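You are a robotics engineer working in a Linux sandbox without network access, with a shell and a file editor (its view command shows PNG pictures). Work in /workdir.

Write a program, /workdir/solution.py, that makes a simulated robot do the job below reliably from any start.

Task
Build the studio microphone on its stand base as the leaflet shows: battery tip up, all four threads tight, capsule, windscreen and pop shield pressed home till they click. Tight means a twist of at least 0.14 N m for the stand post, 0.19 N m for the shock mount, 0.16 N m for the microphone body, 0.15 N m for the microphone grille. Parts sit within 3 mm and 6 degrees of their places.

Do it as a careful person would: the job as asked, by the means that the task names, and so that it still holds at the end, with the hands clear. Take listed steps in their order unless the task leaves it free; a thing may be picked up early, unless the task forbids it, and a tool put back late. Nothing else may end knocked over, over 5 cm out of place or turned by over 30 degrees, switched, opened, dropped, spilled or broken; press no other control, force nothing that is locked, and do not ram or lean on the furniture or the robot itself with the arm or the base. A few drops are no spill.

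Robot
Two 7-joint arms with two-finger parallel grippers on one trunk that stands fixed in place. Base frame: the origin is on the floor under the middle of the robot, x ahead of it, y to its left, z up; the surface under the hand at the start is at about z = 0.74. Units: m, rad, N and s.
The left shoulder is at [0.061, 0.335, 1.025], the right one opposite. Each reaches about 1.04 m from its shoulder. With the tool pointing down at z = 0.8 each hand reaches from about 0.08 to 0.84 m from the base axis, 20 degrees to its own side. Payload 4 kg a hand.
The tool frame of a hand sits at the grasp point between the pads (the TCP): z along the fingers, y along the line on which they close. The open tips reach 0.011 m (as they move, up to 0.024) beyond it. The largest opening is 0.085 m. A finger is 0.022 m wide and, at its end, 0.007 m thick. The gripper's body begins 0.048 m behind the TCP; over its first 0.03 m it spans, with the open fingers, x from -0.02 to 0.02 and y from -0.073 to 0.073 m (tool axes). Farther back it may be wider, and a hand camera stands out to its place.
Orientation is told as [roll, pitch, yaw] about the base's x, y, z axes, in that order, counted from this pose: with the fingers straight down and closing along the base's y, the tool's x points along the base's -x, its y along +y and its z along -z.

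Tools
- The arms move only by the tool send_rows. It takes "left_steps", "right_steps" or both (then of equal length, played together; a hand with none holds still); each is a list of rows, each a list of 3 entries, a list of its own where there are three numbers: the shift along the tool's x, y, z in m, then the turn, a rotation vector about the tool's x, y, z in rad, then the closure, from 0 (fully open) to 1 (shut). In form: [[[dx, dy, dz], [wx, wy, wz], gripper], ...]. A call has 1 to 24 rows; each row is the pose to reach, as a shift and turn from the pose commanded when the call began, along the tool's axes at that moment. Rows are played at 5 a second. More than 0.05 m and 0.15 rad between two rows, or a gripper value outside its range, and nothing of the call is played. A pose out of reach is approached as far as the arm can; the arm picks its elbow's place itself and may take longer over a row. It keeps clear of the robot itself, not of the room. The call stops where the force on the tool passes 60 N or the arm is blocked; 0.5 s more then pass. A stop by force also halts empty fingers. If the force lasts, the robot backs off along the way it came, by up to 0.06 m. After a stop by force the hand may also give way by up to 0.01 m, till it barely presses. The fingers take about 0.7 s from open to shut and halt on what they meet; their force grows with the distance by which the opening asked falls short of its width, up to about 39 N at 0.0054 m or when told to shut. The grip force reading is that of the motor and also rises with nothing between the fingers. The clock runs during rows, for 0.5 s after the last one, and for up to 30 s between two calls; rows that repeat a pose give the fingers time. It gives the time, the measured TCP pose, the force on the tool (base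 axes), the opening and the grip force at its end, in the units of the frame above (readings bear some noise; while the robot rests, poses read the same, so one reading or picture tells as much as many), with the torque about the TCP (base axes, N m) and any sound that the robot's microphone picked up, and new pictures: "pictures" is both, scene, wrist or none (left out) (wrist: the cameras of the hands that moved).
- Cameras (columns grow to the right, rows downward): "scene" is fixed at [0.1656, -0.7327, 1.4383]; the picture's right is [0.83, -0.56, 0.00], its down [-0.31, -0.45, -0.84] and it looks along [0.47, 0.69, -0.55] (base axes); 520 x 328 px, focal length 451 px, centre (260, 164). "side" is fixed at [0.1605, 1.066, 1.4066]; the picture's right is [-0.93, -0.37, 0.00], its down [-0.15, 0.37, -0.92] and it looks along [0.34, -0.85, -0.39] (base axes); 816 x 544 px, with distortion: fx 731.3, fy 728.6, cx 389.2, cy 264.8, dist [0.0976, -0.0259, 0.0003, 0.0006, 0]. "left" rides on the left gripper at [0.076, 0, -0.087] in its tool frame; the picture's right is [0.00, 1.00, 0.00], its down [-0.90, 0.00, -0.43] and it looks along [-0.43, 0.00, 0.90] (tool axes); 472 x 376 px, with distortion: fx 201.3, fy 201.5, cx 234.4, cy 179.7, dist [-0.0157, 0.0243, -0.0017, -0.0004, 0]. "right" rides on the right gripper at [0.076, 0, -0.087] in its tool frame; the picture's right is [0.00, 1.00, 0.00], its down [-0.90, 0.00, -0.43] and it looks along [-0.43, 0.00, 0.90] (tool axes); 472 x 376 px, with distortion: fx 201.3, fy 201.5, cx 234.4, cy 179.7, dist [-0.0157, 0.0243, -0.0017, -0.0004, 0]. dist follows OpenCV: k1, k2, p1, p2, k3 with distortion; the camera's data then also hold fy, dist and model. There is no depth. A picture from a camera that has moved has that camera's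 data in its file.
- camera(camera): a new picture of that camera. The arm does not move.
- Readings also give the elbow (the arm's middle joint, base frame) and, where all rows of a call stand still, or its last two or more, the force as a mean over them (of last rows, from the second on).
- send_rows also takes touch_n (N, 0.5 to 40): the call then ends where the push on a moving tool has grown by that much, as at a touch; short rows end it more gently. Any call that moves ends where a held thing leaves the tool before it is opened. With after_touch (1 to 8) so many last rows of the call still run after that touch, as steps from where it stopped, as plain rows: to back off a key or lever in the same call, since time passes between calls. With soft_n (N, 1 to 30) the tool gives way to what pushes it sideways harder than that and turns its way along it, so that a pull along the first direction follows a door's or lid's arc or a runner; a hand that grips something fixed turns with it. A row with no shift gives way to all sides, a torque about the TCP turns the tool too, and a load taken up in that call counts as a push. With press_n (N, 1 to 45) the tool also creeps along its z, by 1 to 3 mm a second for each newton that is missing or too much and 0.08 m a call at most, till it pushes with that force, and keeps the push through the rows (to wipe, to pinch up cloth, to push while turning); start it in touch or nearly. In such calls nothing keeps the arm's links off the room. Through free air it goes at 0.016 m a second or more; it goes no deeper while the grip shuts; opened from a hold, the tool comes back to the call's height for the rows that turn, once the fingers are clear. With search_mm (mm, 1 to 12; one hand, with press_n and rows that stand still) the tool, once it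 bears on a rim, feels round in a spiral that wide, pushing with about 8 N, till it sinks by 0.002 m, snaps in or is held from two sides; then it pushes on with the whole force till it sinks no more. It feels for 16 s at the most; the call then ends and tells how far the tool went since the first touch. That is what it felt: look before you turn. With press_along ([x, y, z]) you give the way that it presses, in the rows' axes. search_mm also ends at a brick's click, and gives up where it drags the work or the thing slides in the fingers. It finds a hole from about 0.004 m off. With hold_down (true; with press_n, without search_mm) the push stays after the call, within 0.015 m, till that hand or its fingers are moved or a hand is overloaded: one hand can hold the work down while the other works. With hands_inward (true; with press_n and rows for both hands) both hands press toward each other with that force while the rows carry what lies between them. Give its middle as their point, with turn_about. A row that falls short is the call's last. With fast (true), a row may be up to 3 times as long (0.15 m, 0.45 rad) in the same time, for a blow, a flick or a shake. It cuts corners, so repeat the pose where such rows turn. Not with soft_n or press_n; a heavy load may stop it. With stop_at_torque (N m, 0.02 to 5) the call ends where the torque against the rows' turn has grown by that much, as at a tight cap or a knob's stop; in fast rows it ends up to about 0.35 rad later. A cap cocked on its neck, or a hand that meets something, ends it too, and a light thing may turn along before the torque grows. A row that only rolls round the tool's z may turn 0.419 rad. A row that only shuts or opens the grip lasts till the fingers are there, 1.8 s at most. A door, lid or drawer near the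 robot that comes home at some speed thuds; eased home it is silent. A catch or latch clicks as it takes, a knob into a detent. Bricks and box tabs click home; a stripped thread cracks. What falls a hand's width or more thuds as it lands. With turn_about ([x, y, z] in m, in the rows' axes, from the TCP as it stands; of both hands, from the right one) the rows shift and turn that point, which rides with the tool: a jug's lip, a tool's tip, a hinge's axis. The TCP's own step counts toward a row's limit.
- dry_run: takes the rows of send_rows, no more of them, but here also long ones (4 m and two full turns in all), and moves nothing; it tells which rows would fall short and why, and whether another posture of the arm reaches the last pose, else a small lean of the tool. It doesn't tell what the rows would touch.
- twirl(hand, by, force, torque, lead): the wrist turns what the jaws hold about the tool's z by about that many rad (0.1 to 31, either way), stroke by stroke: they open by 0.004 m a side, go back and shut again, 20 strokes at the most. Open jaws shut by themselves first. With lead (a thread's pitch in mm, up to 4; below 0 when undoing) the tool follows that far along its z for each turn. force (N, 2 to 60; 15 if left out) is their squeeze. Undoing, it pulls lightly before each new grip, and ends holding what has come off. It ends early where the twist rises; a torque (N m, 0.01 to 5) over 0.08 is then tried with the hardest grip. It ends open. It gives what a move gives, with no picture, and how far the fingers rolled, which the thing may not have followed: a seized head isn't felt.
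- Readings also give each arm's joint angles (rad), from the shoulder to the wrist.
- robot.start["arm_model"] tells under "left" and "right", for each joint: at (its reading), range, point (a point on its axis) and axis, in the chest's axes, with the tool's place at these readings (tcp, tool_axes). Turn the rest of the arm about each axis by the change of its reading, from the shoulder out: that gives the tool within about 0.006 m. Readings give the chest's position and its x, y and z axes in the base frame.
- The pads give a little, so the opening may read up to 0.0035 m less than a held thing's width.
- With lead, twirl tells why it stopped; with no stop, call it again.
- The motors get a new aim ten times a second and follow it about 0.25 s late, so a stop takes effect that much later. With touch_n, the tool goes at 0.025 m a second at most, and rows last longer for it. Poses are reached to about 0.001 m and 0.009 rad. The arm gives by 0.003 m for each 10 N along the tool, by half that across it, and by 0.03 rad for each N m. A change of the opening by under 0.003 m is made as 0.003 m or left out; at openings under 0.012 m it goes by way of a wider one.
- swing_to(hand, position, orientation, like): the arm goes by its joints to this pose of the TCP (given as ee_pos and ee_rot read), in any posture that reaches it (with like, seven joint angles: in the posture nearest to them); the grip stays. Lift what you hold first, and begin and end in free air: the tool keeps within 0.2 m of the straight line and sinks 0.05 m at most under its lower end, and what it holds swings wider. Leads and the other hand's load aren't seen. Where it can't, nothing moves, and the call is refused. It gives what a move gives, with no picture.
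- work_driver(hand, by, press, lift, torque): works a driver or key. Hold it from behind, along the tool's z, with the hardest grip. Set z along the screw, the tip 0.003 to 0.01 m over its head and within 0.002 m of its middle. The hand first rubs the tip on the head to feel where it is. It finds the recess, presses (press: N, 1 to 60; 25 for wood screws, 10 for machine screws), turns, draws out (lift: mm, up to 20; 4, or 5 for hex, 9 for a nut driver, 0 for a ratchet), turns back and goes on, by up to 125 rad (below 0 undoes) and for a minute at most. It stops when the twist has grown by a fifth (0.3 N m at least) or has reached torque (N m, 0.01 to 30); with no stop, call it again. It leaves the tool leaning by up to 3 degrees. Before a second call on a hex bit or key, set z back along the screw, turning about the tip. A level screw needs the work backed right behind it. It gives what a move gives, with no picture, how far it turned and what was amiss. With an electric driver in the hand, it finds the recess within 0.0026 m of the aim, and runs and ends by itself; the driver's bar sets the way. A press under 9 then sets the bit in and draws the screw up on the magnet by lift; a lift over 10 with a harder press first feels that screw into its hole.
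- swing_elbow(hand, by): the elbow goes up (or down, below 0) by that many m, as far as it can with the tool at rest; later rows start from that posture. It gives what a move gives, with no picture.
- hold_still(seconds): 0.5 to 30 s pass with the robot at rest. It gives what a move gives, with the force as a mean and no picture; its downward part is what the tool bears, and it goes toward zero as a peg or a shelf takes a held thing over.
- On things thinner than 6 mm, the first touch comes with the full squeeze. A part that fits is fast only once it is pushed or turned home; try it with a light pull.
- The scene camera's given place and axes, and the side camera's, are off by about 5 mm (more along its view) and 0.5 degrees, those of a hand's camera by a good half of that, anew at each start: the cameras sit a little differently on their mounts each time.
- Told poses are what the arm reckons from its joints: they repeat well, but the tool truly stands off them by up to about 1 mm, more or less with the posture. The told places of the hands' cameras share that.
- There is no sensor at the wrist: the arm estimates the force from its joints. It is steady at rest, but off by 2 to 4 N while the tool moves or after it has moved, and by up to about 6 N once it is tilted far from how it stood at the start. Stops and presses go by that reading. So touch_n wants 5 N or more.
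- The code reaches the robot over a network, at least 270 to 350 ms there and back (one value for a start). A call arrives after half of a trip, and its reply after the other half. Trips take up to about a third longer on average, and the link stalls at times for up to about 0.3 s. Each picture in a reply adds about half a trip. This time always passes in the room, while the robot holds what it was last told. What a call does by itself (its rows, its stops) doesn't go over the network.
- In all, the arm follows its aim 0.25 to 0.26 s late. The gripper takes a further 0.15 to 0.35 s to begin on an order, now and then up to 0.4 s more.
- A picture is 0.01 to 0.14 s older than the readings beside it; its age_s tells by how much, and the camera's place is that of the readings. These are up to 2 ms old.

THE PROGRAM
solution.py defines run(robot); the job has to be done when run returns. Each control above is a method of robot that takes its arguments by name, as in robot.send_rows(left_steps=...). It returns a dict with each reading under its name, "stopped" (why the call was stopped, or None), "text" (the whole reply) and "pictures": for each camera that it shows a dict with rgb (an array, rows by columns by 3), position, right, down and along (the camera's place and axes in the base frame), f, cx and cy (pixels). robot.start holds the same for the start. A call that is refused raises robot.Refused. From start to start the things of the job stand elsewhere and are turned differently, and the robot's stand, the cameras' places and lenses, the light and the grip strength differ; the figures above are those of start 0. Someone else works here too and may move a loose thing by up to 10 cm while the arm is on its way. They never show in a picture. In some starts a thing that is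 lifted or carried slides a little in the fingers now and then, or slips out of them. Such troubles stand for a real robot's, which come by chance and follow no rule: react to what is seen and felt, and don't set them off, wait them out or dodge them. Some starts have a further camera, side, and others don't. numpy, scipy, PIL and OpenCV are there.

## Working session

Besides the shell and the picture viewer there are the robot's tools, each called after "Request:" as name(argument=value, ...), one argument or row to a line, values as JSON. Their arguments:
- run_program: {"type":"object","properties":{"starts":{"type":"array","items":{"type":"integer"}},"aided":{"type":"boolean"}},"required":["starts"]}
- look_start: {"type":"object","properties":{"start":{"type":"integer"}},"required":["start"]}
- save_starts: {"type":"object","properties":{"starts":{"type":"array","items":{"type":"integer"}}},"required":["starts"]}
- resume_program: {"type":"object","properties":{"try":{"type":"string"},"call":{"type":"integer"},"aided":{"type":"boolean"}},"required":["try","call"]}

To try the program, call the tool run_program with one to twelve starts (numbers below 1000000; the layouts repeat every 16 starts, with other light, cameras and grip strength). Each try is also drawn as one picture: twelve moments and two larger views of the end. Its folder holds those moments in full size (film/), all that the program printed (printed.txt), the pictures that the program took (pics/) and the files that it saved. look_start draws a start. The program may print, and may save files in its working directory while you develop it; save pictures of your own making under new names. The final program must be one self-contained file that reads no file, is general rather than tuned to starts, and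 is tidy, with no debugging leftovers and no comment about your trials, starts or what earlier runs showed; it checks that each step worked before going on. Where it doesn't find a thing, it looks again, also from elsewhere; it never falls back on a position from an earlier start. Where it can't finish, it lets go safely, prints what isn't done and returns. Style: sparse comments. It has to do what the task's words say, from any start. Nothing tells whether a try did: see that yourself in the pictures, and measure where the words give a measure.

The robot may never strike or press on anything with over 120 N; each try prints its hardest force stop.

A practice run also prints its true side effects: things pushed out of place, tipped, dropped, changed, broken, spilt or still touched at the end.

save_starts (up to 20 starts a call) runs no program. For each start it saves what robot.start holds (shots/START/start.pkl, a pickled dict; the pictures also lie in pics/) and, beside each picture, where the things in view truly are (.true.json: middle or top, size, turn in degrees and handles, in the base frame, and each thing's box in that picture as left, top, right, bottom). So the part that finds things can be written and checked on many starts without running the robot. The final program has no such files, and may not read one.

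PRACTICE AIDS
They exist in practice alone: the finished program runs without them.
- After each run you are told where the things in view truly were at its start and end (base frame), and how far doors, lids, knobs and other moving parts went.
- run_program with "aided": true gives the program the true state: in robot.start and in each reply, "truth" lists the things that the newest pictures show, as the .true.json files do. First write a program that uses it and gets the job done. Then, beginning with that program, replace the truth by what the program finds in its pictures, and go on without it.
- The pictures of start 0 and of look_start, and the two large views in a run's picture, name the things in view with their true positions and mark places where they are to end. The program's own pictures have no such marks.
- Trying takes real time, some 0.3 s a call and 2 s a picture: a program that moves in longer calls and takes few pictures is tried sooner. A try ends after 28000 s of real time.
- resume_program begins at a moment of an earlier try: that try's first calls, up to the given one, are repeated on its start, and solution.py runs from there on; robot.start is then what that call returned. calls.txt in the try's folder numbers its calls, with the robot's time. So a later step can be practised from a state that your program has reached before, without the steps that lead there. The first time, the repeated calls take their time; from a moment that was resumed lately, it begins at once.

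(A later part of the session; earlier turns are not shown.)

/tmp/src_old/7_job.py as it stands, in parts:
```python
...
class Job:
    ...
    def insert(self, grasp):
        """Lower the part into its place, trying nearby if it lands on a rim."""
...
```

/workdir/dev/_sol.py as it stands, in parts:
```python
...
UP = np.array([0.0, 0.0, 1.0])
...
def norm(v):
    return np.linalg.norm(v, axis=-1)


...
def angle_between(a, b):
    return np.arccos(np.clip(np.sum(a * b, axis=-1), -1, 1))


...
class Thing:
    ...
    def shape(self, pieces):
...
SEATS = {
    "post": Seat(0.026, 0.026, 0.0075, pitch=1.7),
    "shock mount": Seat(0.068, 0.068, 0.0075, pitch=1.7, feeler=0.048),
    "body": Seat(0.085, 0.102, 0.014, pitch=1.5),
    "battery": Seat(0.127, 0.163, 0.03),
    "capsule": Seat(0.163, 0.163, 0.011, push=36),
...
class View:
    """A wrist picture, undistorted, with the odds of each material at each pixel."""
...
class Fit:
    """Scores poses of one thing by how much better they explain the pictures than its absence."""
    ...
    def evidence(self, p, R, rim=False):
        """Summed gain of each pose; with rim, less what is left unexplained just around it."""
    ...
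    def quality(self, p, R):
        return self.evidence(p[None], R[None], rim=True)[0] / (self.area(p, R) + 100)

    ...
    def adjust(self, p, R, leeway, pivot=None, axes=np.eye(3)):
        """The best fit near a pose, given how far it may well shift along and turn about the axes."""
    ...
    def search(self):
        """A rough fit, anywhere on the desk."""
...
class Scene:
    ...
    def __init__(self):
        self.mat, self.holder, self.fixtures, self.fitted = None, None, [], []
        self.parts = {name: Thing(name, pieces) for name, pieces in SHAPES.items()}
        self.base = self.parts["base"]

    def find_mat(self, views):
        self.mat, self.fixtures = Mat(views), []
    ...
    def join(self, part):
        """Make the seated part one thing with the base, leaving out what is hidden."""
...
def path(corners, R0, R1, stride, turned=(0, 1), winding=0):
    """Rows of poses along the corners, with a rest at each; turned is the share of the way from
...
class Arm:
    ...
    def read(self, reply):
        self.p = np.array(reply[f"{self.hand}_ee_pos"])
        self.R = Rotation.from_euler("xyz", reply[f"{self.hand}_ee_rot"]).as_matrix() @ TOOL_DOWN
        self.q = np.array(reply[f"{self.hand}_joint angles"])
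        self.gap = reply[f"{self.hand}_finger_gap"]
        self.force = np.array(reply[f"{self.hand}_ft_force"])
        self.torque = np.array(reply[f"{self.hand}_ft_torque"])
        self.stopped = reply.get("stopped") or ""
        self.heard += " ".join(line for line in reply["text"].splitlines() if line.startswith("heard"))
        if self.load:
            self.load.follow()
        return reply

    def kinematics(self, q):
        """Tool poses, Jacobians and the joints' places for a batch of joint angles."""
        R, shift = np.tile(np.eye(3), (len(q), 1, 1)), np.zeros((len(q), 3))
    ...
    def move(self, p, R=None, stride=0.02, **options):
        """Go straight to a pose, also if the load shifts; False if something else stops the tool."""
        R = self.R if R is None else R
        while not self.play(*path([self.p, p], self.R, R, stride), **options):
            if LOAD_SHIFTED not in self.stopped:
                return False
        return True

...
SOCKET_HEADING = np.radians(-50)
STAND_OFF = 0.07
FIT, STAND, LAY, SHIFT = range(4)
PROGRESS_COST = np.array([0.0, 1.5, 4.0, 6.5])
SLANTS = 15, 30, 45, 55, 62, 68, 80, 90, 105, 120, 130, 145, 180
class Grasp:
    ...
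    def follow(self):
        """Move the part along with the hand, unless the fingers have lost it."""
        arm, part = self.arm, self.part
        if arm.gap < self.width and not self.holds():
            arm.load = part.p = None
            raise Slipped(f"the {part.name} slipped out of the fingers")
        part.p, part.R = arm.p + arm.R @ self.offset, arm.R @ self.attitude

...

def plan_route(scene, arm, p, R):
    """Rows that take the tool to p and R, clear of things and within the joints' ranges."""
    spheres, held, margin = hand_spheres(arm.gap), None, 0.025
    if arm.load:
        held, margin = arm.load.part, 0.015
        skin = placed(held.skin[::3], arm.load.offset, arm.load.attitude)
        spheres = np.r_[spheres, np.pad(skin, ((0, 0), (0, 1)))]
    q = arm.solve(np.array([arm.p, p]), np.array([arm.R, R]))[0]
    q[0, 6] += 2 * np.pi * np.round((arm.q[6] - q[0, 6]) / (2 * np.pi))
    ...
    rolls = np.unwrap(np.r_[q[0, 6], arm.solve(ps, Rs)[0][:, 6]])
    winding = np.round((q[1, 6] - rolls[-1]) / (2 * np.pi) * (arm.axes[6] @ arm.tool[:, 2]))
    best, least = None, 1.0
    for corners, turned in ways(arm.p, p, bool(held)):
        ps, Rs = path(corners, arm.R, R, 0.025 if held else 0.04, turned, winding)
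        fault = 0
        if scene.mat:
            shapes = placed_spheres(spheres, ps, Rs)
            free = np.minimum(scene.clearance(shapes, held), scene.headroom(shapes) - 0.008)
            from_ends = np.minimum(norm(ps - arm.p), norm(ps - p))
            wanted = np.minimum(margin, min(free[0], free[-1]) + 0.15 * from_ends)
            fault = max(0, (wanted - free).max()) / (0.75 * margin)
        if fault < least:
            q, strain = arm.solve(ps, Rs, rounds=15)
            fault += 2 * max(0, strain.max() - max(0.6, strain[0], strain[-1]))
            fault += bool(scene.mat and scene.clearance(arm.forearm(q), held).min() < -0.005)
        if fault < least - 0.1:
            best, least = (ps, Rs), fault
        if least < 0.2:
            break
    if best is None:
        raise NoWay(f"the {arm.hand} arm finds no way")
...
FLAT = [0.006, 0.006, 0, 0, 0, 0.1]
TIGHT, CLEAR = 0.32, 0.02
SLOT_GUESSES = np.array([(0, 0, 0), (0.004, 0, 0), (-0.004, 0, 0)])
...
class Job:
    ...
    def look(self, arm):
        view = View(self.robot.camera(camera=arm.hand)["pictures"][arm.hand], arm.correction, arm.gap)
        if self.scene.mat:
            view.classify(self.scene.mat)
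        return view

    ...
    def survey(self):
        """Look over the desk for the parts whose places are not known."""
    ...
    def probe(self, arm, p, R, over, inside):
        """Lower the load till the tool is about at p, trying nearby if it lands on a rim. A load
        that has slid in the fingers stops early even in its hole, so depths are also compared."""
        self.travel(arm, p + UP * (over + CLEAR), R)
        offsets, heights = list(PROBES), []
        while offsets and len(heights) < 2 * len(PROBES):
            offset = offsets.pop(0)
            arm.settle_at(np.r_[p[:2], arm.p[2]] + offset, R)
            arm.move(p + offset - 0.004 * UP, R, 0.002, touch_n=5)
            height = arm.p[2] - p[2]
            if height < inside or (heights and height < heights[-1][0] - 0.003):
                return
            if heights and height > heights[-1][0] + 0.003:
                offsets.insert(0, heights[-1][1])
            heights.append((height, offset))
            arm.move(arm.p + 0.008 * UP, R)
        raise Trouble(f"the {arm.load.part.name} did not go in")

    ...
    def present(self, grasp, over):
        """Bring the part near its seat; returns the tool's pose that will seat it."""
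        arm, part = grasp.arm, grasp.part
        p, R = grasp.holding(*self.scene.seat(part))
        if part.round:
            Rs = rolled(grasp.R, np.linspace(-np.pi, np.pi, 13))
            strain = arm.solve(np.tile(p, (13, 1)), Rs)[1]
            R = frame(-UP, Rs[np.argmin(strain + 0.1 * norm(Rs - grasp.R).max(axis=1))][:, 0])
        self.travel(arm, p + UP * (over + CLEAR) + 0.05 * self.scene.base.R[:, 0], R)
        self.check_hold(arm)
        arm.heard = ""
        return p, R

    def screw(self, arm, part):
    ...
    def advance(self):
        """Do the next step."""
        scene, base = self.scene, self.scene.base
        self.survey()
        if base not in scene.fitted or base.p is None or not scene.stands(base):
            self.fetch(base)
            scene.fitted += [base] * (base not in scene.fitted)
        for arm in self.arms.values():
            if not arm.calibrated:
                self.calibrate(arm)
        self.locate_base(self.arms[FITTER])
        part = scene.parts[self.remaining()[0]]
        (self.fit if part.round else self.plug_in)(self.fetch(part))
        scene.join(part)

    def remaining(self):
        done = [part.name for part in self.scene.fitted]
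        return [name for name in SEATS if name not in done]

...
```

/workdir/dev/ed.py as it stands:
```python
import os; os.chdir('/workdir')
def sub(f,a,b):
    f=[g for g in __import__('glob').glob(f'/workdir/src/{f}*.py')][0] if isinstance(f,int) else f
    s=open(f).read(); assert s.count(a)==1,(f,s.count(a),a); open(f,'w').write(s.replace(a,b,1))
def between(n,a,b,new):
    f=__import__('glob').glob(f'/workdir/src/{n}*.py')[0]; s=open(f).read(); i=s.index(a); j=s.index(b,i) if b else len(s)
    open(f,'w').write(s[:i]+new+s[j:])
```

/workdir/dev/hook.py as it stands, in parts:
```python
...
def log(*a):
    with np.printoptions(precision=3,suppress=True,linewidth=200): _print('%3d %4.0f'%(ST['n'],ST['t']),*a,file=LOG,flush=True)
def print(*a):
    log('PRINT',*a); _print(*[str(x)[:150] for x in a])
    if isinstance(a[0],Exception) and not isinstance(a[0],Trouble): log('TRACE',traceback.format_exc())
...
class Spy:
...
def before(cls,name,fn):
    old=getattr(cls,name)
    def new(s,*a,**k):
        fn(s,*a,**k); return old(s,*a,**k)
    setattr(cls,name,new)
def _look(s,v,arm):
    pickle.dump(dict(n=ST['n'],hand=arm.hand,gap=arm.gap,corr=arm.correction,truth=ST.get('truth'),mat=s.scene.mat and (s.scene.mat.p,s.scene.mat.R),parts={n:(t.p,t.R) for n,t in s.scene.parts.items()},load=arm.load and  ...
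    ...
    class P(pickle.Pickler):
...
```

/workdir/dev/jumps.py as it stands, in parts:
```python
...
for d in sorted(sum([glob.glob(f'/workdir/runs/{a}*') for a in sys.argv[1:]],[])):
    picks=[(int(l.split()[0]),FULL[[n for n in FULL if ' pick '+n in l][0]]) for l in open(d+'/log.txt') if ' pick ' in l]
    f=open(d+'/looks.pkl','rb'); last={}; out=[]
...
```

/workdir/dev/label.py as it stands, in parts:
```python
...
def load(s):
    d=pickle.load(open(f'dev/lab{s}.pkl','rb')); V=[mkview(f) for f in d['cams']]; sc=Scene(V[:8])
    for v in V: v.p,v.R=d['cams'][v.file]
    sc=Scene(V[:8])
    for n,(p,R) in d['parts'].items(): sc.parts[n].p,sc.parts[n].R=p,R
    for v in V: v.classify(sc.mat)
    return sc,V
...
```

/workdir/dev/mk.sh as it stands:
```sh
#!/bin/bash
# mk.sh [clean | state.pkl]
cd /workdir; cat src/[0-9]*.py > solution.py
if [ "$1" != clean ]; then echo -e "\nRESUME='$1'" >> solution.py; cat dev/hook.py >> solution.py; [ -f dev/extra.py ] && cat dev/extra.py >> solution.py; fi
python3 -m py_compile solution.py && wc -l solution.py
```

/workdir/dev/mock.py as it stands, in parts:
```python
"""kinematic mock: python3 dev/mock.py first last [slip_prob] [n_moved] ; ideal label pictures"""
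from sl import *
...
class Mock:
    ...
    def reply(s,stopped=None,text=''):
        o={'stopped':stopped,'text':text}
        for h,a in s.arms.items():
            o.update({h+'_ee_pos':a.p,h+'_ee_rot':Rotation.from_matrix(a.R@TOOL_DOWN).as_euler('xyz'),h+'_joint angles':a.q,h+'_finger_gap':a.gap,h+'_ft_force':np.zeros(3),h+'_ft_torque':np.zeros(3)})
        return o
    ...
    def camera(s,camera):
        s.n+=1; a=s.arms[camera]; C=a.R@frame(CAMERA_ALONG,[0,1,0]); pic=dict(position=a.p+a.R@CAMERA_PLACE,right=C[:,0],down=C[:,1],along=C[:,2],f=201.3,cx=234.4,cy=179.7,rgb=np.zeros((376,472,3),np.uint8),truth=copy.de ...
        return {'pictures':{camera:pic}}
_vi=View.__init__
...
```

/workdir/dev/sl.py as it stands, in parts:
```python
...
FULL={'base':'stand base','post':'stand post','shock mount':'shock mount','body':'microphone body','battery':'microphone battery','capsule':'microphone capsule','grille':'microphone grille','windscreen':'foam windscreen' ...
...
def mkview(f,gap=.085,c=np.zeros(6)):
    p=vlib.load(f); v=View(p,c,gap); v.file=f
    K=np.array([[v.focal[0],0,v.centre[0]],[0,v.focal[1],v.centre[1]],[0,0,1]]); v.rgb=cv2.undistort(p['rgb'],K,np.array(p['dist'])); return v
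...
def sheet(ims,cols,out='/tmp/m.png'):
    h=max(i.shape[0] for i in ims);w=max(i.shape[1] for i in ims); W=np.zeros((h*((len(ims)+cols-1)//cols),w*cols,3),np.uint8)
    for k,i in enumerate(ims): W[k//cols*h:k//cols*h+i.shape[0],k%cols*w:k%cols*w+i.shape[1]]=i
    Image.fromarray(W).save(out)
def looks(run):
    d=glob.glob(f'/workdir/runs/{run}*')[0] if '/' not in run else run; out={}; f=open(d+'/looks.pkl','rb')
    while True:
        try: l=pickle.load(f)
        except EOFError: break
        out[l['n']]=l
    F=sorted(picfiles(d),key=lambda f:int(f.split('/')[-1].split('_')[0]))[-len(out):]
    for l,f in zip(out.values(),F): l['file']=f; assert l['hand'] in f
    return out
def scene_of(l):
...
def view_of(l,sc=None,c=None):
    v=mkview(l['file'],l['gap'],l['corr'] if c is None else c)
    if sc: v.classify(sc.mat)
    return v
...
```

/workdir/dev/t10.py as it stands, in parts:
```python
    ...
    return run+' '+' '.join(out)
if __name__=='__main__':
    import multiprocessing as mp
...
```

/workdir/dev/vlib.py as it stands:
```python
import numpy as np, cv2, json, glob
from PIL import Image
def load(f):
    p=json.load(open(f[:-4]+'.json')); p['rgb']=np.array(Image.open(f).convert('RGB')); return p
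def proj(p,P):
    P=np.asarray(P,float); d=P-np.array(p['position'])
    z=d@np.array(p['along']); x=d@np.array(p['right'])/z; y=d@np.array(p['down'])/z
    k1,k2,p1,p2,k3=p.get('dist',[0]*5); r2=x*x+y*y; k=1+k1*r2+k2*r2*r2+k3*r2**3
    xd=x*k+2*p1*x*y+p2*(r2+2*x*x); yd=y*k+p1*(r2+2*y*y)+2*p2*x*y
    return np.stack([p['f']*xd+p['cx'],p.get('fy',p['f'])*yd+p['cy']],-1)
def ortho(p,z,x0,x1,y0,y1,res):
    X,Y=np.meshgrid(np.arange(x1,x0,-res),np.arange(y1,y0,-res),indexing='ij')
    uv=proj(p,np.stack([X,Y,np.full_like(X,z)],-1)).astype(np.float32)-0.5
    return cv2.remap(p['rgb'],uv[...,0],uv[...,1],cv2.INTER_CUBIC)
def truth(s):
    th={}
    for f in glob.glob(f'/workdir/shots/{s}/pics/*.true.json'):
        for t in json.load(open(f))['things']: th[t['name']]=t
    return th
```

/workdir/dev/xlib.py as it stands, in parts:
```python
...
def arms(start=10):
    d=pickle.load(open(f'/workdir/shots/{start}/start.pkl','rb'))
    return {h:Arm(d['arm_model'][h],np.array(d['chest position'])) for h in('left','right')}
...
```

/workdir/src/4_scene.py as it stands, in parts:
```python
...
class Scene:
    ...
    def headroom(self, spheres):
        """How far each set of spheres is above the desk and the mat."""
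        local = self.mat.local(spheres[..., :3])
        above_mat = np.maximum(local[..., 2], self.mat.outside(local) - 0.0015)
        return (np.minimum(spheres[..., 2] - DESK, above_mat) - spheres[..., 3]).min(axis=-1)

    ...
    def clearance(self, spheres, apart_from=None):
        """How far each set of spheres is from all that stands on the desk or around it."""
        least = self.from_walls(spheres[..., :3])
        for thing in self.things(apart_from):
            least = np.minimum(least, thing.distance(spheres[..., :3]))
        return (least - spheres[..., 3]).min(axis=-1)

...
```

```bash
cd /workdir/runs; python3 - <<'E'
import glob,re,collections
D=collections.defaultdict(list)
for f in sorted(glob.glob('02[67]*/log.txt')+glob.glob('03[1-4]*/log.txt')):
    step=None
    for l in open(f):
        if '== step' in l: step=l.split('step ')[1].strip()
        m=re.search(r'hold +\((\S+) (\S+) (\S+)\) dtilt (\S+)',l)
        if m: D[step].append((float(m[3]),int(m[4]),f[:11],float(m[1]),float(m[2])))
for k,v in D.items(): print(k,len(v),[(a,b,c[1:3]+c[9:].strip('/')) for a,b,c,x,y in v if abs(a)>2.5 or abs(b)>2])
E
grep -h "heard" 02[67]*/log.txt 03[1-4]*/log.txt | grep -o "heard: [a-z, ]*" | sort | uniq -c; grep -c "slipped" 02[7]*/log.txt 03[1-4]*/log.txt | tr '\n' ' ' | sed 's/\/log.txt//g; s/_start/:/g'
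```

```text
post 32 [(3.0, 0, '274')]
shock mount 30 []
body 29 []
battery 29 []
capsule 29 []
grille 29 [(-4.9, 0, '3117'), (-4.4, 1, '3125'), (7.0, -1, '3225'), (23.7, -2, '3419')]
windscreen 25 [(9.3, 0, '2710'), (7.1, 1, '2712'), (12.6, 1, '2714'), (4.3, 0, '2721'), (7.3, 0, '3125'), (7.3, 0, '314')]
pop shield 27 [(0.6, -5, '270'), (-0.1, -3, '2710'), (1.8, -3, '2712'), (11.2, -11, '2713'), (4.2, 0, '2714'), (9.1, -3, '2715'), (0.8, -3, '2721'), (8.8, -7, '3134'), (-0.5, -5, '3134')]
      1 heard: pop, thud
     79 heard: snap
027:0:0 027:10:1 027:11:0 027:12:4 027:13:0 027:14:4 027:15:0 027:18:0 027:21:0 027:23:0 027:4:2 027:6:0 031:17:1 031:19:1 031:20:0 031:24:2 031:25:0 031:28:0 031:29:0 031:30:1 031:34:0 031:37:0 031:39:0 031:4:0 032:25:1 032:37:0 033:39:0 034:19:3 034:37:0 034:39:0 034:4:3 
```

```bash
cd /workdir; export OMP_NUM_THREADS=1; sed -n '725,752p' runs/034_start19/calls.txt | cut -c1-170; python3 - <<'E'
import sys; sys.path.insert(0,'dev')
from sl import *
L=looks('034_start19'); ks=[k for k in L if 720<k<780]; print(ks)
sheet([cv2.resize(mkview(L[k]['file']).rgb,None,fx=1.3,fy=1.3) for k in ks[1:5]],2)
E
```

```text
725 1790.5 s send_rows
726 1790.9 s camera
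727 1798.3 s send_rows
728 1799.8 s send_rows
729 1801.0 s send_rows
730 1802.3 s send_rows
731 1803.5 s send_rows
732 1807.6 s send_rows
733 1809.8 s send_rows
734 1811.2 s send_rows
735 1815.5 s send_rows
736 1817.4 s send_rows
737 1819.3 s send_rows
738 1823.0 s send_rows
739 1823.4 s camera
740 1825.9 s send_rows
741 1827.2 s send_rows
742 1828.4 s send_rows
743 1829.6 s send_rows
744 1831.0 s send_rows
745 1832.3 s send_rows
746 1833.5 s send_rows
747 1834.8 s send_rows
748 1836.1 s send_rows
749 1841.5 s send_rows
750 1841.8 s camera
751 1867.6 s twirl
752 1868.8 s send_rows
[723, 726, 739, 750, 773]
```

View /tmp/m.png

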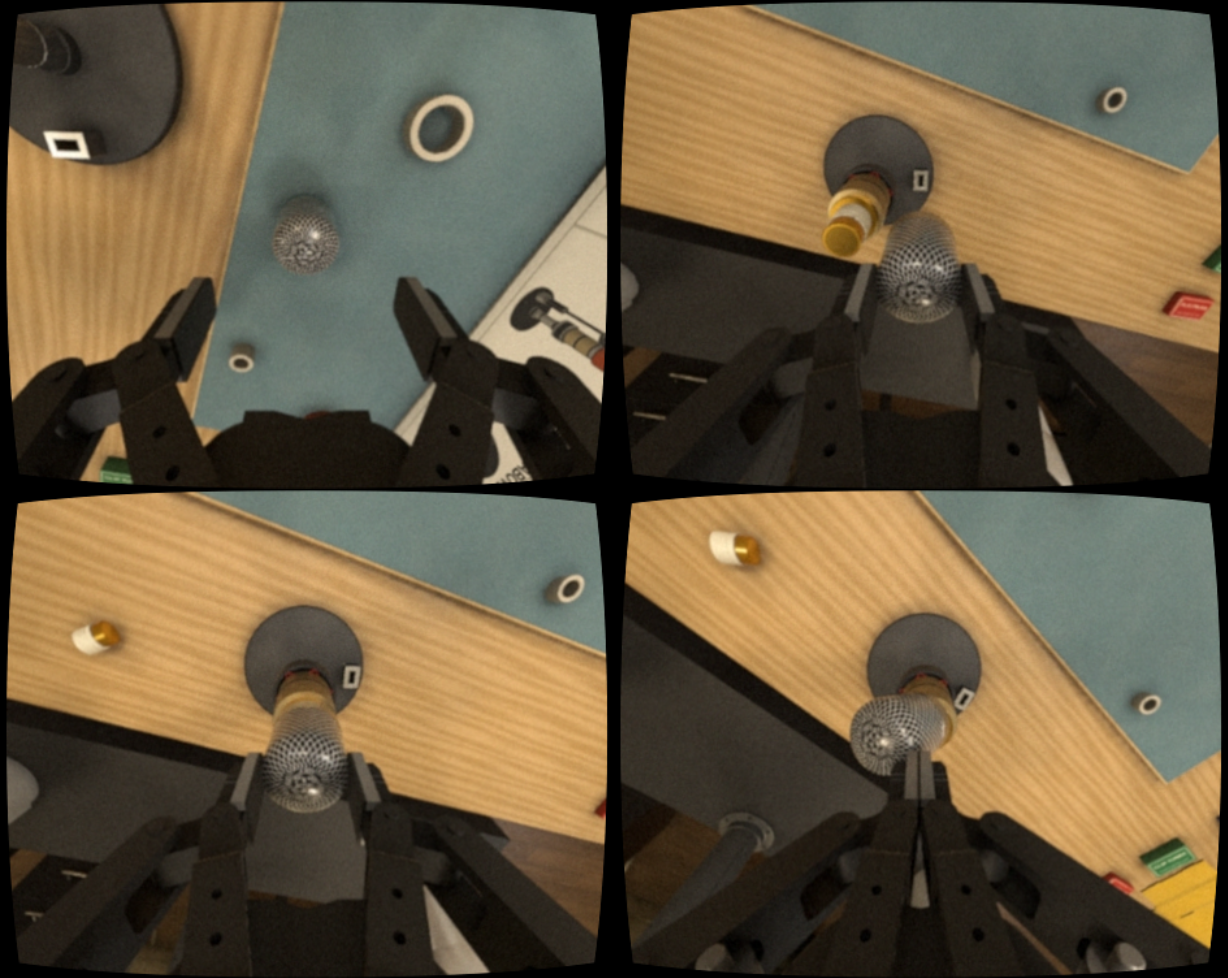

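```bash
cd /workdir; export OMP_NUM_THREADS=1 OPENBLAS_NUM_THREADS=1; cat > dev/t11.py <<'E'
"""slide of the held part from the hold look"""
from sl import *
import os
def job(run):
    cv2.setNumThreads(1); out=[]
    for k,l in looks(run).items():
        n=l['load']; t=(l['truth'] or {}).get(FULL.get(n))
        if not n or not t or l['parts'][n][0] is None: continue
        sc=scene_of(l); v=view_of(l,sc); part=sc.parts[n]; f=Fit(sc,part,[v])
        if norm((part.p-sc.base.p)[:2])<.03: continue
        ps=part.p-UP*np.arange(-.008,.04,.001)[:,None]
        e=f.evidence(ps,np.tile(part.R,(len(ps),1,1)),rim=bool(int(sys.argv[1]))); p=ps[e.argmax()]
        p2,R2=f.adjust(p,part.R,[.001,.001,.003,0,0,0]) if part.round else f.adjust(p,part.R,[.001,.001,.003,0,.05,0],part.p+part.R[:,2]*.038,part.R)
        true=(part.middle-t['centre'])[2]
        out.append((n,run,k,true*1e3,(part.p-p)[2]*1e3,(part.p-p2)[2]*1e3,f.quality(p2,R2),np.degrees(angle_between(R2[:,2],UP)),t['tilt']))
    return out
if __name__=='__main__':
    import multiprocessing as mp
    runs=[os.path.basename(d) for d in sorted(glob.glob('runs/027*')+glob.glob('runs/03[124]*'))]
    with mp.Pool(2) as P: out=sum(P.map(job,['/workdir/runs/'+r for r in runs]),[])
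    for n in SEATS:
        o=[x for x in out if x[0]==n]; a=np.array([x[3:] for x in o]); d1=a[:,1]-a[:,0]; d2=a[:,2]-a[:,0]
        print('%-12s'%n,len(o),'scan %.1f+-%.1f max %.1f'%(d1.mean(),d1.std(),abs(d1).max()),'adj %.1f+-%.1f max %.1f'%(d2.mean(),d2.std(),abs(d2).max()),'qmin %.1f'%a[:,3].min(),' '.join('%s:%.0f/%.0f'%(x[1][15:].replace('_start','.'),x[3],x[5]) for x in o if abs(x[3])>2.5 or abs(x[5]-x[3])>2.5))
    print([(round(x[7]),x[8]) for x in out if x[0]=='pop shield'])
E
time python3 dev/t11.py 0; python3 dev/t11.py 1; grep -B8 -A8 "hold .* -4\.[49])" runs/031_start17/log.txt runs/031_start25/log.txt -h | cut -c1-150 | tail -36
```

```text
post         31 scan 0.9+-1.3 max 4.0 adj 0.7+-1.2 max 3.2 qmin 1.0 27.21:0/3 27.4:3/6 31.34:-0/3
shock mount  30 scan 2.5+-1.3 max 4.7 adj 2.4+-1.3 max 4.7 qmin 1.5 27.0:-0/3 27.10:0/4 27.12:0/3 27.13:0/3 27.15:0/3 27.21:-0/4 27.23:0/3 27.4:0/4 27.6:-1/4 31.20:-0/2 31.30:0/4 31.34:1/4 31.39:0/4 32.37:0/3 34.37:1/5 34.4:1/4
body         29 scan 2.9+-3.2 max 13.8 adj 2.1+-3.4 max 13.0 qmin 0.8 27.21:0/5 27.23:-0/8 27.6:0/13 31.20:0/5 31.25:0/8 31.28:-0/3 31.30:-1/4 31.4:-0/5 34.4:0/6
battery      29 scan 2.3+-1.3 max 5.3 adj 2.3+-1.3 max 5.0 qmin 1.0 27.10:-0/4 27.12:-0/4 27.14:-1/2 27.15:1/4 27.18:-0/2 27.21:-0/2 27.6:-1/2 31.28:-0/5 31.29:-0/3 31.34:-1/4 31.37:0/3 32.25:1/4 34.4:-1/3
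capsule      29 scan 1.2+-2.0 max 5.4 adj 0.9+-2.0 max 4.7 qmin 0.5 27.0:-0/3 27.12:1/5 27.21:0/4 31.25:1/-2 31.28:0/4 32.37:0/5 34.37:0/4
grille       29 scan 2.5+-3.5 max 11.3 adj 1.6+-3.4 max 11.4 qmin 0.5 27.13:1/-2 27.14:-0/4 27.21:1/6 27.23:0/5 27.6:-0/3 31.17:-5/-2 31.25:-4/-6 31.34:-0/11 31.37:1/6 31.4:0/4 32.25:7/4 32.37:0/3 34.19:24/25 34.37:0/9 34.39:-1/4 34.4:0/3
windscreen   27 scan -10.7+-47.6 max 180.1 adj -7.7+-40.7 max 152.8 qmin -0.7 27.0:1/6 27.10:216/63 27.10:9/13 27.11:-0/6 27.12:7/13 27.14:13/17 27.15:2/6 27.18:0/7 27.21:4/8 27.6:0/-2 31.17:0/3 31.19:-1/5 31.20:-0/6 31.24:1/7 31.25:7/10 31.29:1/6 31.30:0/5 31.34:0/5 31.37:1/6 31.39:-0/5 31.4:7/12 32.25:219/69 32.25:-0/-3 32.37:-0/5
pop shield   27 scan 5.1+-4.5 max 13.6 adj 4.9+-4.5 max 13.4 qmin 0.3 27.10:-0/7 27.11:-1/7 27.13:11/7 27.13:-2/4 27.14:4/4 27.15:9/12 27.18:-0/9 27.21:1/7 27.23:-0/9 27.6:-1/4 31.17:0/14 31.19:-1/7 31.24:-1/8 31.25:2/6 31.29:-1/11 31.30:0/6 31.34:9/9 31.37:-0/7 31.39:0/12 31.4:0/3 32.25:1/6 32.37:-1/6
[(0, 5), (1, 3), (0, 0), (0, 3), (0, 11), (1, 1), (1, 0), (1, 3), (0, 0), (0, 3), (1, 0), (1, 1), (0, 1), (0, 1), (0, 1), (1, 0), (0, 1), (0, 2), (0, 1), (0, 1), (1, 7), (1, 5), (5, 1), (0, 1), (0, 0), (1, 0), (3, 0)]
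post         31 scan 0.9+-1.2 max 3.2 adj 0.7+-1.2 max 3.2 qmin 1.0 27.21:0/3 27.4:3/5 31.34:-0/3
shock mount  30 scan 2.5+-1.3 max 4.7 adj 2.4+-1.3 max 4.7 qmin 1.5 27.0:-0/3 27.10:0/4 27.12:0/3 27.13:0/3 27.15:0/3 27.21:-0/4 27.23:0/3 27.4:0/4 27.6:-1/4 31.20:-0/2 31.30:0/4 31.34:1/4 31.39:0/4 32.37:0/3 34.37:1/5 34.4:1/4
body         29 scan 2.7+-3.2 max 13.8 adj 2.1+-3.4 max 13.0 qmin 0.8 27.21:0/5 27.23:-0/8 27.6:0/13 31.20:0/5 31.25:0/8 31.28:-0/3 31.30:-1/4 31.4:-0/5 34.4:0/6
battery      29 scan 2.5+-1.4 max 5.3 adj 2.4+-1.4 max 5.3 qmin 1.0 27.10:-0/4 27.12:-0/5 27.14:-1/2 27.15:1/4 27.18:-0/2 27.21:-0/2 27.6:-1/2 31.28:-0/5 31.29:-0/3 31.34:-1/4 31.37:0/3 32.25:1/4 34.19:-1/3 34.4:-1/3
capsule      29 scan 1.4+-2.9 max 13.4 adj 1.1+-2.8 max 12.3 qmin 0.5 27.0:-0/3 27.12:1/13 27.21:0/4 31.25:1/-2 31.28:0/3 32.37:0/5 34.37:0/4
grille       29 scan 2.0+-4.0 max 13.3 adj 1.4+-3.6 max 12.5 qmin 0.5 27.13:1/-2 27.14:-0/4 27.21:1/6 27.6:-0/3 31.17:-5/-4 31.25:-4/-7 31.34:-0/12 31.37:1/6 31.4:0/4 32.25:7/4 32.37:0/3 34.19:24/25 34.37:0/9 34.39:-1/4 34.4:0/4
windscreen   27 scan -10.8+-47.5 max 180.1 adj -7.9+-40.6 max 152.8 qmin -0.7 27.0:1/6 27.10:216/63 27.10:9/13 27.11:-0/5 27.12:7/13 27.14:13/17 27.15:2/6 27.18:0/7 27.21:4/8 27.6:0/-2 31.17:0/3 31.19:-1/5 31.20:-0/6 31.24:1/7 31.25:7/10 31.29:1/6 31.30:0/4 31.34:0/5 31.37:1/6 31.39:-0/5 31.4:7/12 32.25:219/69 32.25:-0/-5 32.37:-0/4
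pop shield   27 scan 5.0+-4.6 max 13.6 adj 4.8+-4.6 max 13.4 qmin 0.3 27.10:-0/7 27.11:-1/7 27.13:11/7 27.13:-2/4 27.14:4/4 27.15:9/12 27.18:-0/9 27.21:1/7 27.23:-0/9 27.6:-1/4 31.17:0/14 31.19:-1/7 31.24:-1/8 31.25:2/6 31.29:-1/11 31.30:0/6 31.34:9/9 31.37:-0/7 31.39:0/12 32.25:1/6 32.37:-1/6
[(0, 5), (1, 3), (0, 0), (0, 3), (0, 11), (1, 1), (1, 0), (1, 3), (0, 0), (0, 3), (1, 0), (1, 1), (0, 1), (0, 1), (0, 1), (1, 0), (0, 1), (0, 2), (0, 1), (0, 1), (1, 7), (1, 5), (5, 1), (0, 1), (1, 0), (1, 0), (3, 0)]
490 1532 review 1 grille at (609.2 -127.7 773.4) tilt 90 err (-1.8 7.3 -0.6) dtilt -1 q 2.7 
492 1537 review 2 grille at (608.2 -129.9 773.4) tilt 90 err (-2.8 5.1 -0.6) dtilt -1 q 2.6 
493 1542 pick grille r S a62 lean 28 m12 w43
503 1568     touch at +3.9 F [-2.8  1.2  3.7]
506 1573 set grille (559.6 -84.1 752.0)
508 1581 review 1 grille at (557.6 -85.0 780.0) tilt 0 err (-1.4 -1.0 0.0) dtilt 0 q 2.8 
511 1591 review 2 grille at (557.4 -85.0 780.0) tilt 0 err (-1.6 -1.0 0.0) dtilt 0 q 2.7 
512 1597 pick grille r F a0 lean 0 m12 w43
524 1623 hold  (-0.2 0.3 -4.9) dtilt 0
530 1638     touch at +2.2 F [0.6 0.5 2. ]
531 1703     twirl 12.6 None [-0.26, 0.07, -0.03] []
532 1748     twirl 6.0 the twist at the wrist rose to the torque asked for [-0.03, 0.11, 0.03] []
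538 1759     touch at +6.6 F [-1.   0.9  0.7]
540 1763 felt (-0.4)
540 1763 == step windscreen
545 1775 tower at (343.2 -100.4 758.0) tilt 0 err (-0.8 0.6 0.0) dtilt 0 dyaw 1.8
549 1791 review 1 windscreen at (530.7 -299.6 779.5) tilt 0 err (-1.3 1.4 0.5) dtilt 0 q 3.7 
--
442 1471 review 1 grille at (478.9 -338.4 774.4) tilt 93 err (-0.1 -1.4 0.4) dtilt 2 q 2.5 
444 1476 review 2 grille at (478.9 -337.9 774.7) tilt 94 err (-0.1 -0.9 0.7) dtilt 3 q 2.5 
445 1480 pick grille l S a62 lean 32 m12 w43
453 1507     touch at +11.2 F [ 0.5 -2.4  1.7]
456 1512 set grille (600.1 -140.9 752.0)
460 1528 review 1 grille at (598.9 -138.9 780.0) tilt 0 err (-1.1 1.1 0.0) dtilt 0 q 2.9 
462 1534 review 2 grille at (599.1 -140.4 780.0) tilt 0 err (-0.9 -0.4 0.0) dtilt 0 q 2.7 
463 1539 pick grille r F a0 lean 0 m12 w43
476 1567 hold  (0.1 0.7 -4.4) dtilt 1
482 1582     touch at +2.6 F [-2.5  0.7  0.2]
483 1645     twirl 12.6 None [-0.13, -0.39, -0.06] []
484 1689     twirl 6.2 the twist at the wrist rose to the torque asked for [-0.11, -0.09, -0.02] []
490 1700     touch at +5.6 F [-2.6  0.3 -0.9]
492 1704 felt (-1.4)
492 1704 == step windscreen
497 1716 tower at (331.3 -36.6 758.0) tilt 0 err (-0.7 1.4 0.0) dtilt 0 dyaw 1.5
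502 1734 review 1 windscreen at (597.0 -402.7 779.5) tilt 0 err (-2.0 1.3 0.5) dtilt 0 q 3.6 
real	0m44.087s
user	1m3.966s
sys	0m8.817s
```

```bash
cd /workdir; export OMP_NUM_THREADS=1 OPENBLAS_NUM_THREADS=1; python3 - <<'E'
import sys; sys.path.insert(0,'dev')
from ed import *
sub(6,'''def plan_route(scene, arm, p, R):''','''def too_close(free, ps, margin):
    """By how much rows lack the margin; near its ends a route need do little better than they."""
    wanted = np.minimum(*(free[end] + 0.15 * norm(ps - ps[end]) for end in (0, -1)))
    return max(0, (np.minimum(wanted, margin) - free).max()) / (0.75 * margin)


def plan_route(scene, arm, p, R):''')
sub(6,'''            free = np.minimum(scene.clearance(shapes, held), scene.headroom(shapes) - 0.008)
            from_ends = np.minimum(norm(ps - arm.p), norm(ps - p))
            wanted = np.minimum(margin, min(free[0], free[-1]) + 0.15 * from_ends)
            fault = max(0, (wanted - free).max()) / (0.75 * margin)
''','''            free = np.minimum(scene.clearance(shapes, held), scene.headroom(shapes) - 0.008)
            fault = too_close(free, ps, margin)
            if held and fault < least:
                sagging = shapes[:, -len(skin):] - [0, 0, SAG, 0]
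                fault += min(0.5, too_close(scene.clearance(sagging, held), ps, margin))
''')
sub(6,'STAND_OFF = 0.07\n','STAND_OFF = 0.07\nSAG = 0.025  # how far a part may slide down in the fingers\n')
sub(7,'TIGHT, CLEAR = 0.32, 0.02','TIGHT, CLEAR = 0.32, SAG + 0.015')
sub(7,'''            height = arm.p[2] - p[2]
            if height < inside or''','''            height = arm.p[2] - p[2]
            if self.popped():
                break
            if height < inside or''')
sub(7,'''            arm.move(arm.p + 0.008 * UP, R)
        raise Trouble''','''            arm.move(arm.p + (inside + 0.005) * UP, R)
        arm.move(np.r_[arm.p[:2], p[2] + over + CLEAR], R, 0.004)
        raise Trouble''')
sub(7,'''        arm.heard = ""
        return p, R
''','''        arm.heard = arm.heard.replace("snap", "")
        return p, R

    def popped(self):
        """Whether a catch has been heard to let go."""
        return any("pop" in arm.heard for arm in self.arms.values())
''')
sub(7,'''        scene, base = self.scene, self.scene.base
        self.survey()
''','''        scene, base = self.scene, self.scene.base
        if self.popped() and scene.stages:
            scene.undo()
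        for arm in self.arms.values():
            arm.heard = ""
        self.survey()
''')
sub(7,'''        view = View(self.robot.camera(camera=arm.hand)["pictures"][arm.hand], arm.correction, arm.gap)
''','''        reply = self.robot.camera(camera=arm.hand)
        arm.listen(reply)
        view = View(reply["pictures"][arm.hand], arm.correction, arm.gap)
''')
sub(5,'''        self.force = np.array(reply[f"{self.hand}_ft_force"])
        self.torque = np.array(reply[f"{self.hand}_ft_torque"])
        self.stopped = reply.get("stopped") or ""
        self.heard += " ".join(line for line in reply["text"].splitlines() if line.startswith("heard"))
        if self.load:
            self.load.follow()
        return reply
''','''        self.stopped = reply.get("stopped") or ""
        self.listen(reply)
        if self.load:
            self.load.follow()

    def listen(self, reply):
        self.heard += " ".join(line for line in reply["text"].splitlines() if line.startswith("heard"))
''')
sub('dev/hook.py',"def _look(s,v,arm):","""def _read(s,reply): s.force=np.array(reply[s.hand+'_ft_force']); s.torque=np.array(reply[s.hand+'_ft_torque'])
before(Arm,'read',_read)
def _look(s,v,arm):""")
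sub('dev/mock.py',"return {'pictures':{camera:pic}}","return {'pictures':{camera:pic},'text':''}")
E
grep -n "\.force\|\.torque" src/*.py; grep -n "def join" -B1 -A14 src/4_scene.py; grep -n "fitted" src/*.py
```

```text
270-
271:    def join(self, part):
272-        """Make the seated part one thing with the base, leaving out what is hidden."""
273-        seat = SEATS[part.name]
274-        self.fitted.append(part)
275-        if seat.pitch:
276-            self.base.grip = part.grip[0], part.grip[1] + 1000 * seat.bottom, ()
277-        if part.round:
278-            lower = [piece.cut(0, -1, seat.joint) if piece.round else piece for piece in self.base.pieces]
279-            upper = [piece.cut(seat.bottom, seat.joint, 1) for piece in part.pieces]
280-            self.base.shape([piece for piece in lower + upper if piece])
281-            del self.parts[part.name]
src/4_scene.py:192:        self.mat, self.holder, self.fixtures, self.fitted = None, None, [], []
src/4_scene.py:233:        if base in self.fitted and thing is not base:
src/4_scene.py:274:        self.fitted.append(part)
src/6_plan.py:85:    """The best grasp that brings the part nearer to being fitted, or None."""
src/7_job.py:422:        if base not in scene.fitted or base.p is None or not scene.stands(base):
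src/7_job.py:424:            scene.fitted += [base] * (base not in scene.fitted)
src/7_job.py:434:        done = [part.name for part in self.scene.fitted]
src/7_job.py:458:        print("Not fitted:", ", ".join(job.remaining()))
```

```bash
cd /workdir; export OMP_NUM_THREADS=1 OPENBLAS_NUM_THREADS=1; python3 - <<'E'
import sys; sys.path.insert(0,'dev')
from ed import *
sub(4,'''        self.base = self.parts["base"]

''','''        self.base, self.earlier_shape = self.parts["base"], None

''')
sub(4,'''        self.fitted.append(part)
''','''        self.fitted.append(part)
        self.earlier_shape = self.base.pieces
''')
sub(4,'''            del self.parts[part.name]
''','''            del self.parts[part.name]

    def lose_last(self):
        """The part that was joined last has come off again."""
        part = self.fitted.pop()
        self.parts[part.name], part.p = part, None
        self.base.shape(self.earlier_shape)
''')
sub(7,'''        if self.popped() and scene.stages:
            scene.undo()
''','''        if self.popped() and self.remaining()[0] == "grille":
            print("the capsule has come off")
            scene.lose_last()
''')
E
cat > dev/extra.py <<'E'

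_present=Job.present; CNT=[0]
def _knock(s,g,over):
    p,R=_present(s,g,over); arm=g.arm
    if g.part.name=='grille' and not CNT[0]:
        CNT[0]=1; arm.move(arm.p-UP*(CLEAR+.005)); arm.move(np.r_[p[:2],arm.p[2]]); arm.move(arm.p+UP*(CLEAR+.005)); log('KNOCK',arm.heard)
    return p,R
Job.present=_knock
E
dev/mk.sh; (timeout 500 python3 dev/mock.py 0 3 0.3 2); ls runs/031_start39/state*; grep -n "step capsule" runs/031_start39/log.txt
```

```text
1748 solution.py
0 ok 605c 202s 161:shock mount slipped; 170:shock mount did not stay on; 253:body slipped; 409:capsule slipped
1 ok 510c 157s 103:post slipped; 112:post did not stay on
2 ok 556c 200s 146:shock mount slipped; 190:dropped shock mount; 190:HIT hand-shock mount -9 in fetch>set_down>let_go>grip; 474:windscreen slipped
3 ok 664c 207s 29:base slipped; 319:capsule slipped; 455:windscreen slipped
runs/031_start39/state000.pkl
runs/031_start39/state139.pkl
runs/031_start39/state195.pkl
runs/031_start39/state249.pkl
runs/031_start39/state303.pkl
runs/031_start39/state381.pkl
runs/031_start39/state442.pkl
runs/031_start39/state478.pkl
75:303 1112 == step capsule
```

```bash
cd /workdir; ls; ls dev src; cat dev/extra.py; cat dev/mk.sh; wc -l src/*.py solution.py
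```

```text
__pycache__
dev
pics
runs
shots
solution.py
src
start0
surv
dev:
B.pkl
__pycache__
_sol.py
board0.py
dims.py
ed.py
extra.py
extra_sweep.py
extra_wander.py
fit0.pkl
fit1.pkl
fit10.pkl
fit11.pkl
fit12.pkl
fit13.pkl
fit14.pkl
fit15.pkl
fit2.pkl
fit3.pkl
fit4.pkl
fit5.pkl
fit6.pkl
fit7.pkl
fit8.pkl
fit9.pkl
hook.py
jumps.py
lab0.pkl
lab1.pkl
lab10.pkl
lab11.pkl
lab12.pkl
lab13.pkl
lab14.pkl
lab15.pkl
lab2.pkl
lab3.pkl
lab4.pkl
lab5.pkl
lab6.pkl
lab7.pkl
lab8.pkl
lab9.pkl
label.py
mat0.pkl
mat1.pkl
mat10.pkl
mat11.pkl
mat12.pkl
mat13.pkl
mat14.pkl
mat15.pkl
mat2.pkl
mat3.pkl
mat4.pkl
mat5.pkl
mat6.pkl
mat7.pkl
mat8.pkl
mat9.pkl
mdbg.py
mk.sh
mock.py
mont.py
mshow.py
p1.py
samples.pkl
sl.py
t1.py
t10.py
t11.py
t2.py
t3.py
t4.py
t5.py
t6.py
t7.py
t8.py
t9.py
train.py
vlib.py
xlib.py

src:
1_model.py
2_colours.py
3_vision.py
4_scene.py
5_arm.py
6_plan.py
7_job.py

_present=Job.present; CNT=[0]
def _knock(s,g,over):
    p,R=_present(s,g,over); arm=g.arm
    if g.part.name=='grille' and not CNT[0]:
        CNT[0]=1; arm.move(arm.p-UP*(CLEAR+.005)); arm.move(np.r_[p[:2],arm.p[2]]); arm.move(arm.p+UP*(CLEAR+.005)); log('KNOCK',arm.heard)
    return p,R
Job.present=_knock
#!/bin/bash
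# mk.sh [clean | state.pkl]
cd /workdir; cat src/[0-9]*.py > solution.py
if [ "$1" != clean ]; then echo -e "\nRESUME='$1'" >> solution.py; cat dev/hook.py >> solution.py; [ -f dev/extra.py ] && cat dev/extra.py >> solution.py; fi
python3 -m py_compile solution.py && wc -l solution.py
   279 src/1_model.py
    37 src/2_colours.py
   159 src/3_vision.py
   288 src/4_scene.py
   140 src/5_arm.py
   269 src/6_plan.py
   459 src/7_job.py
  1748 solution.py
  3379 total
```

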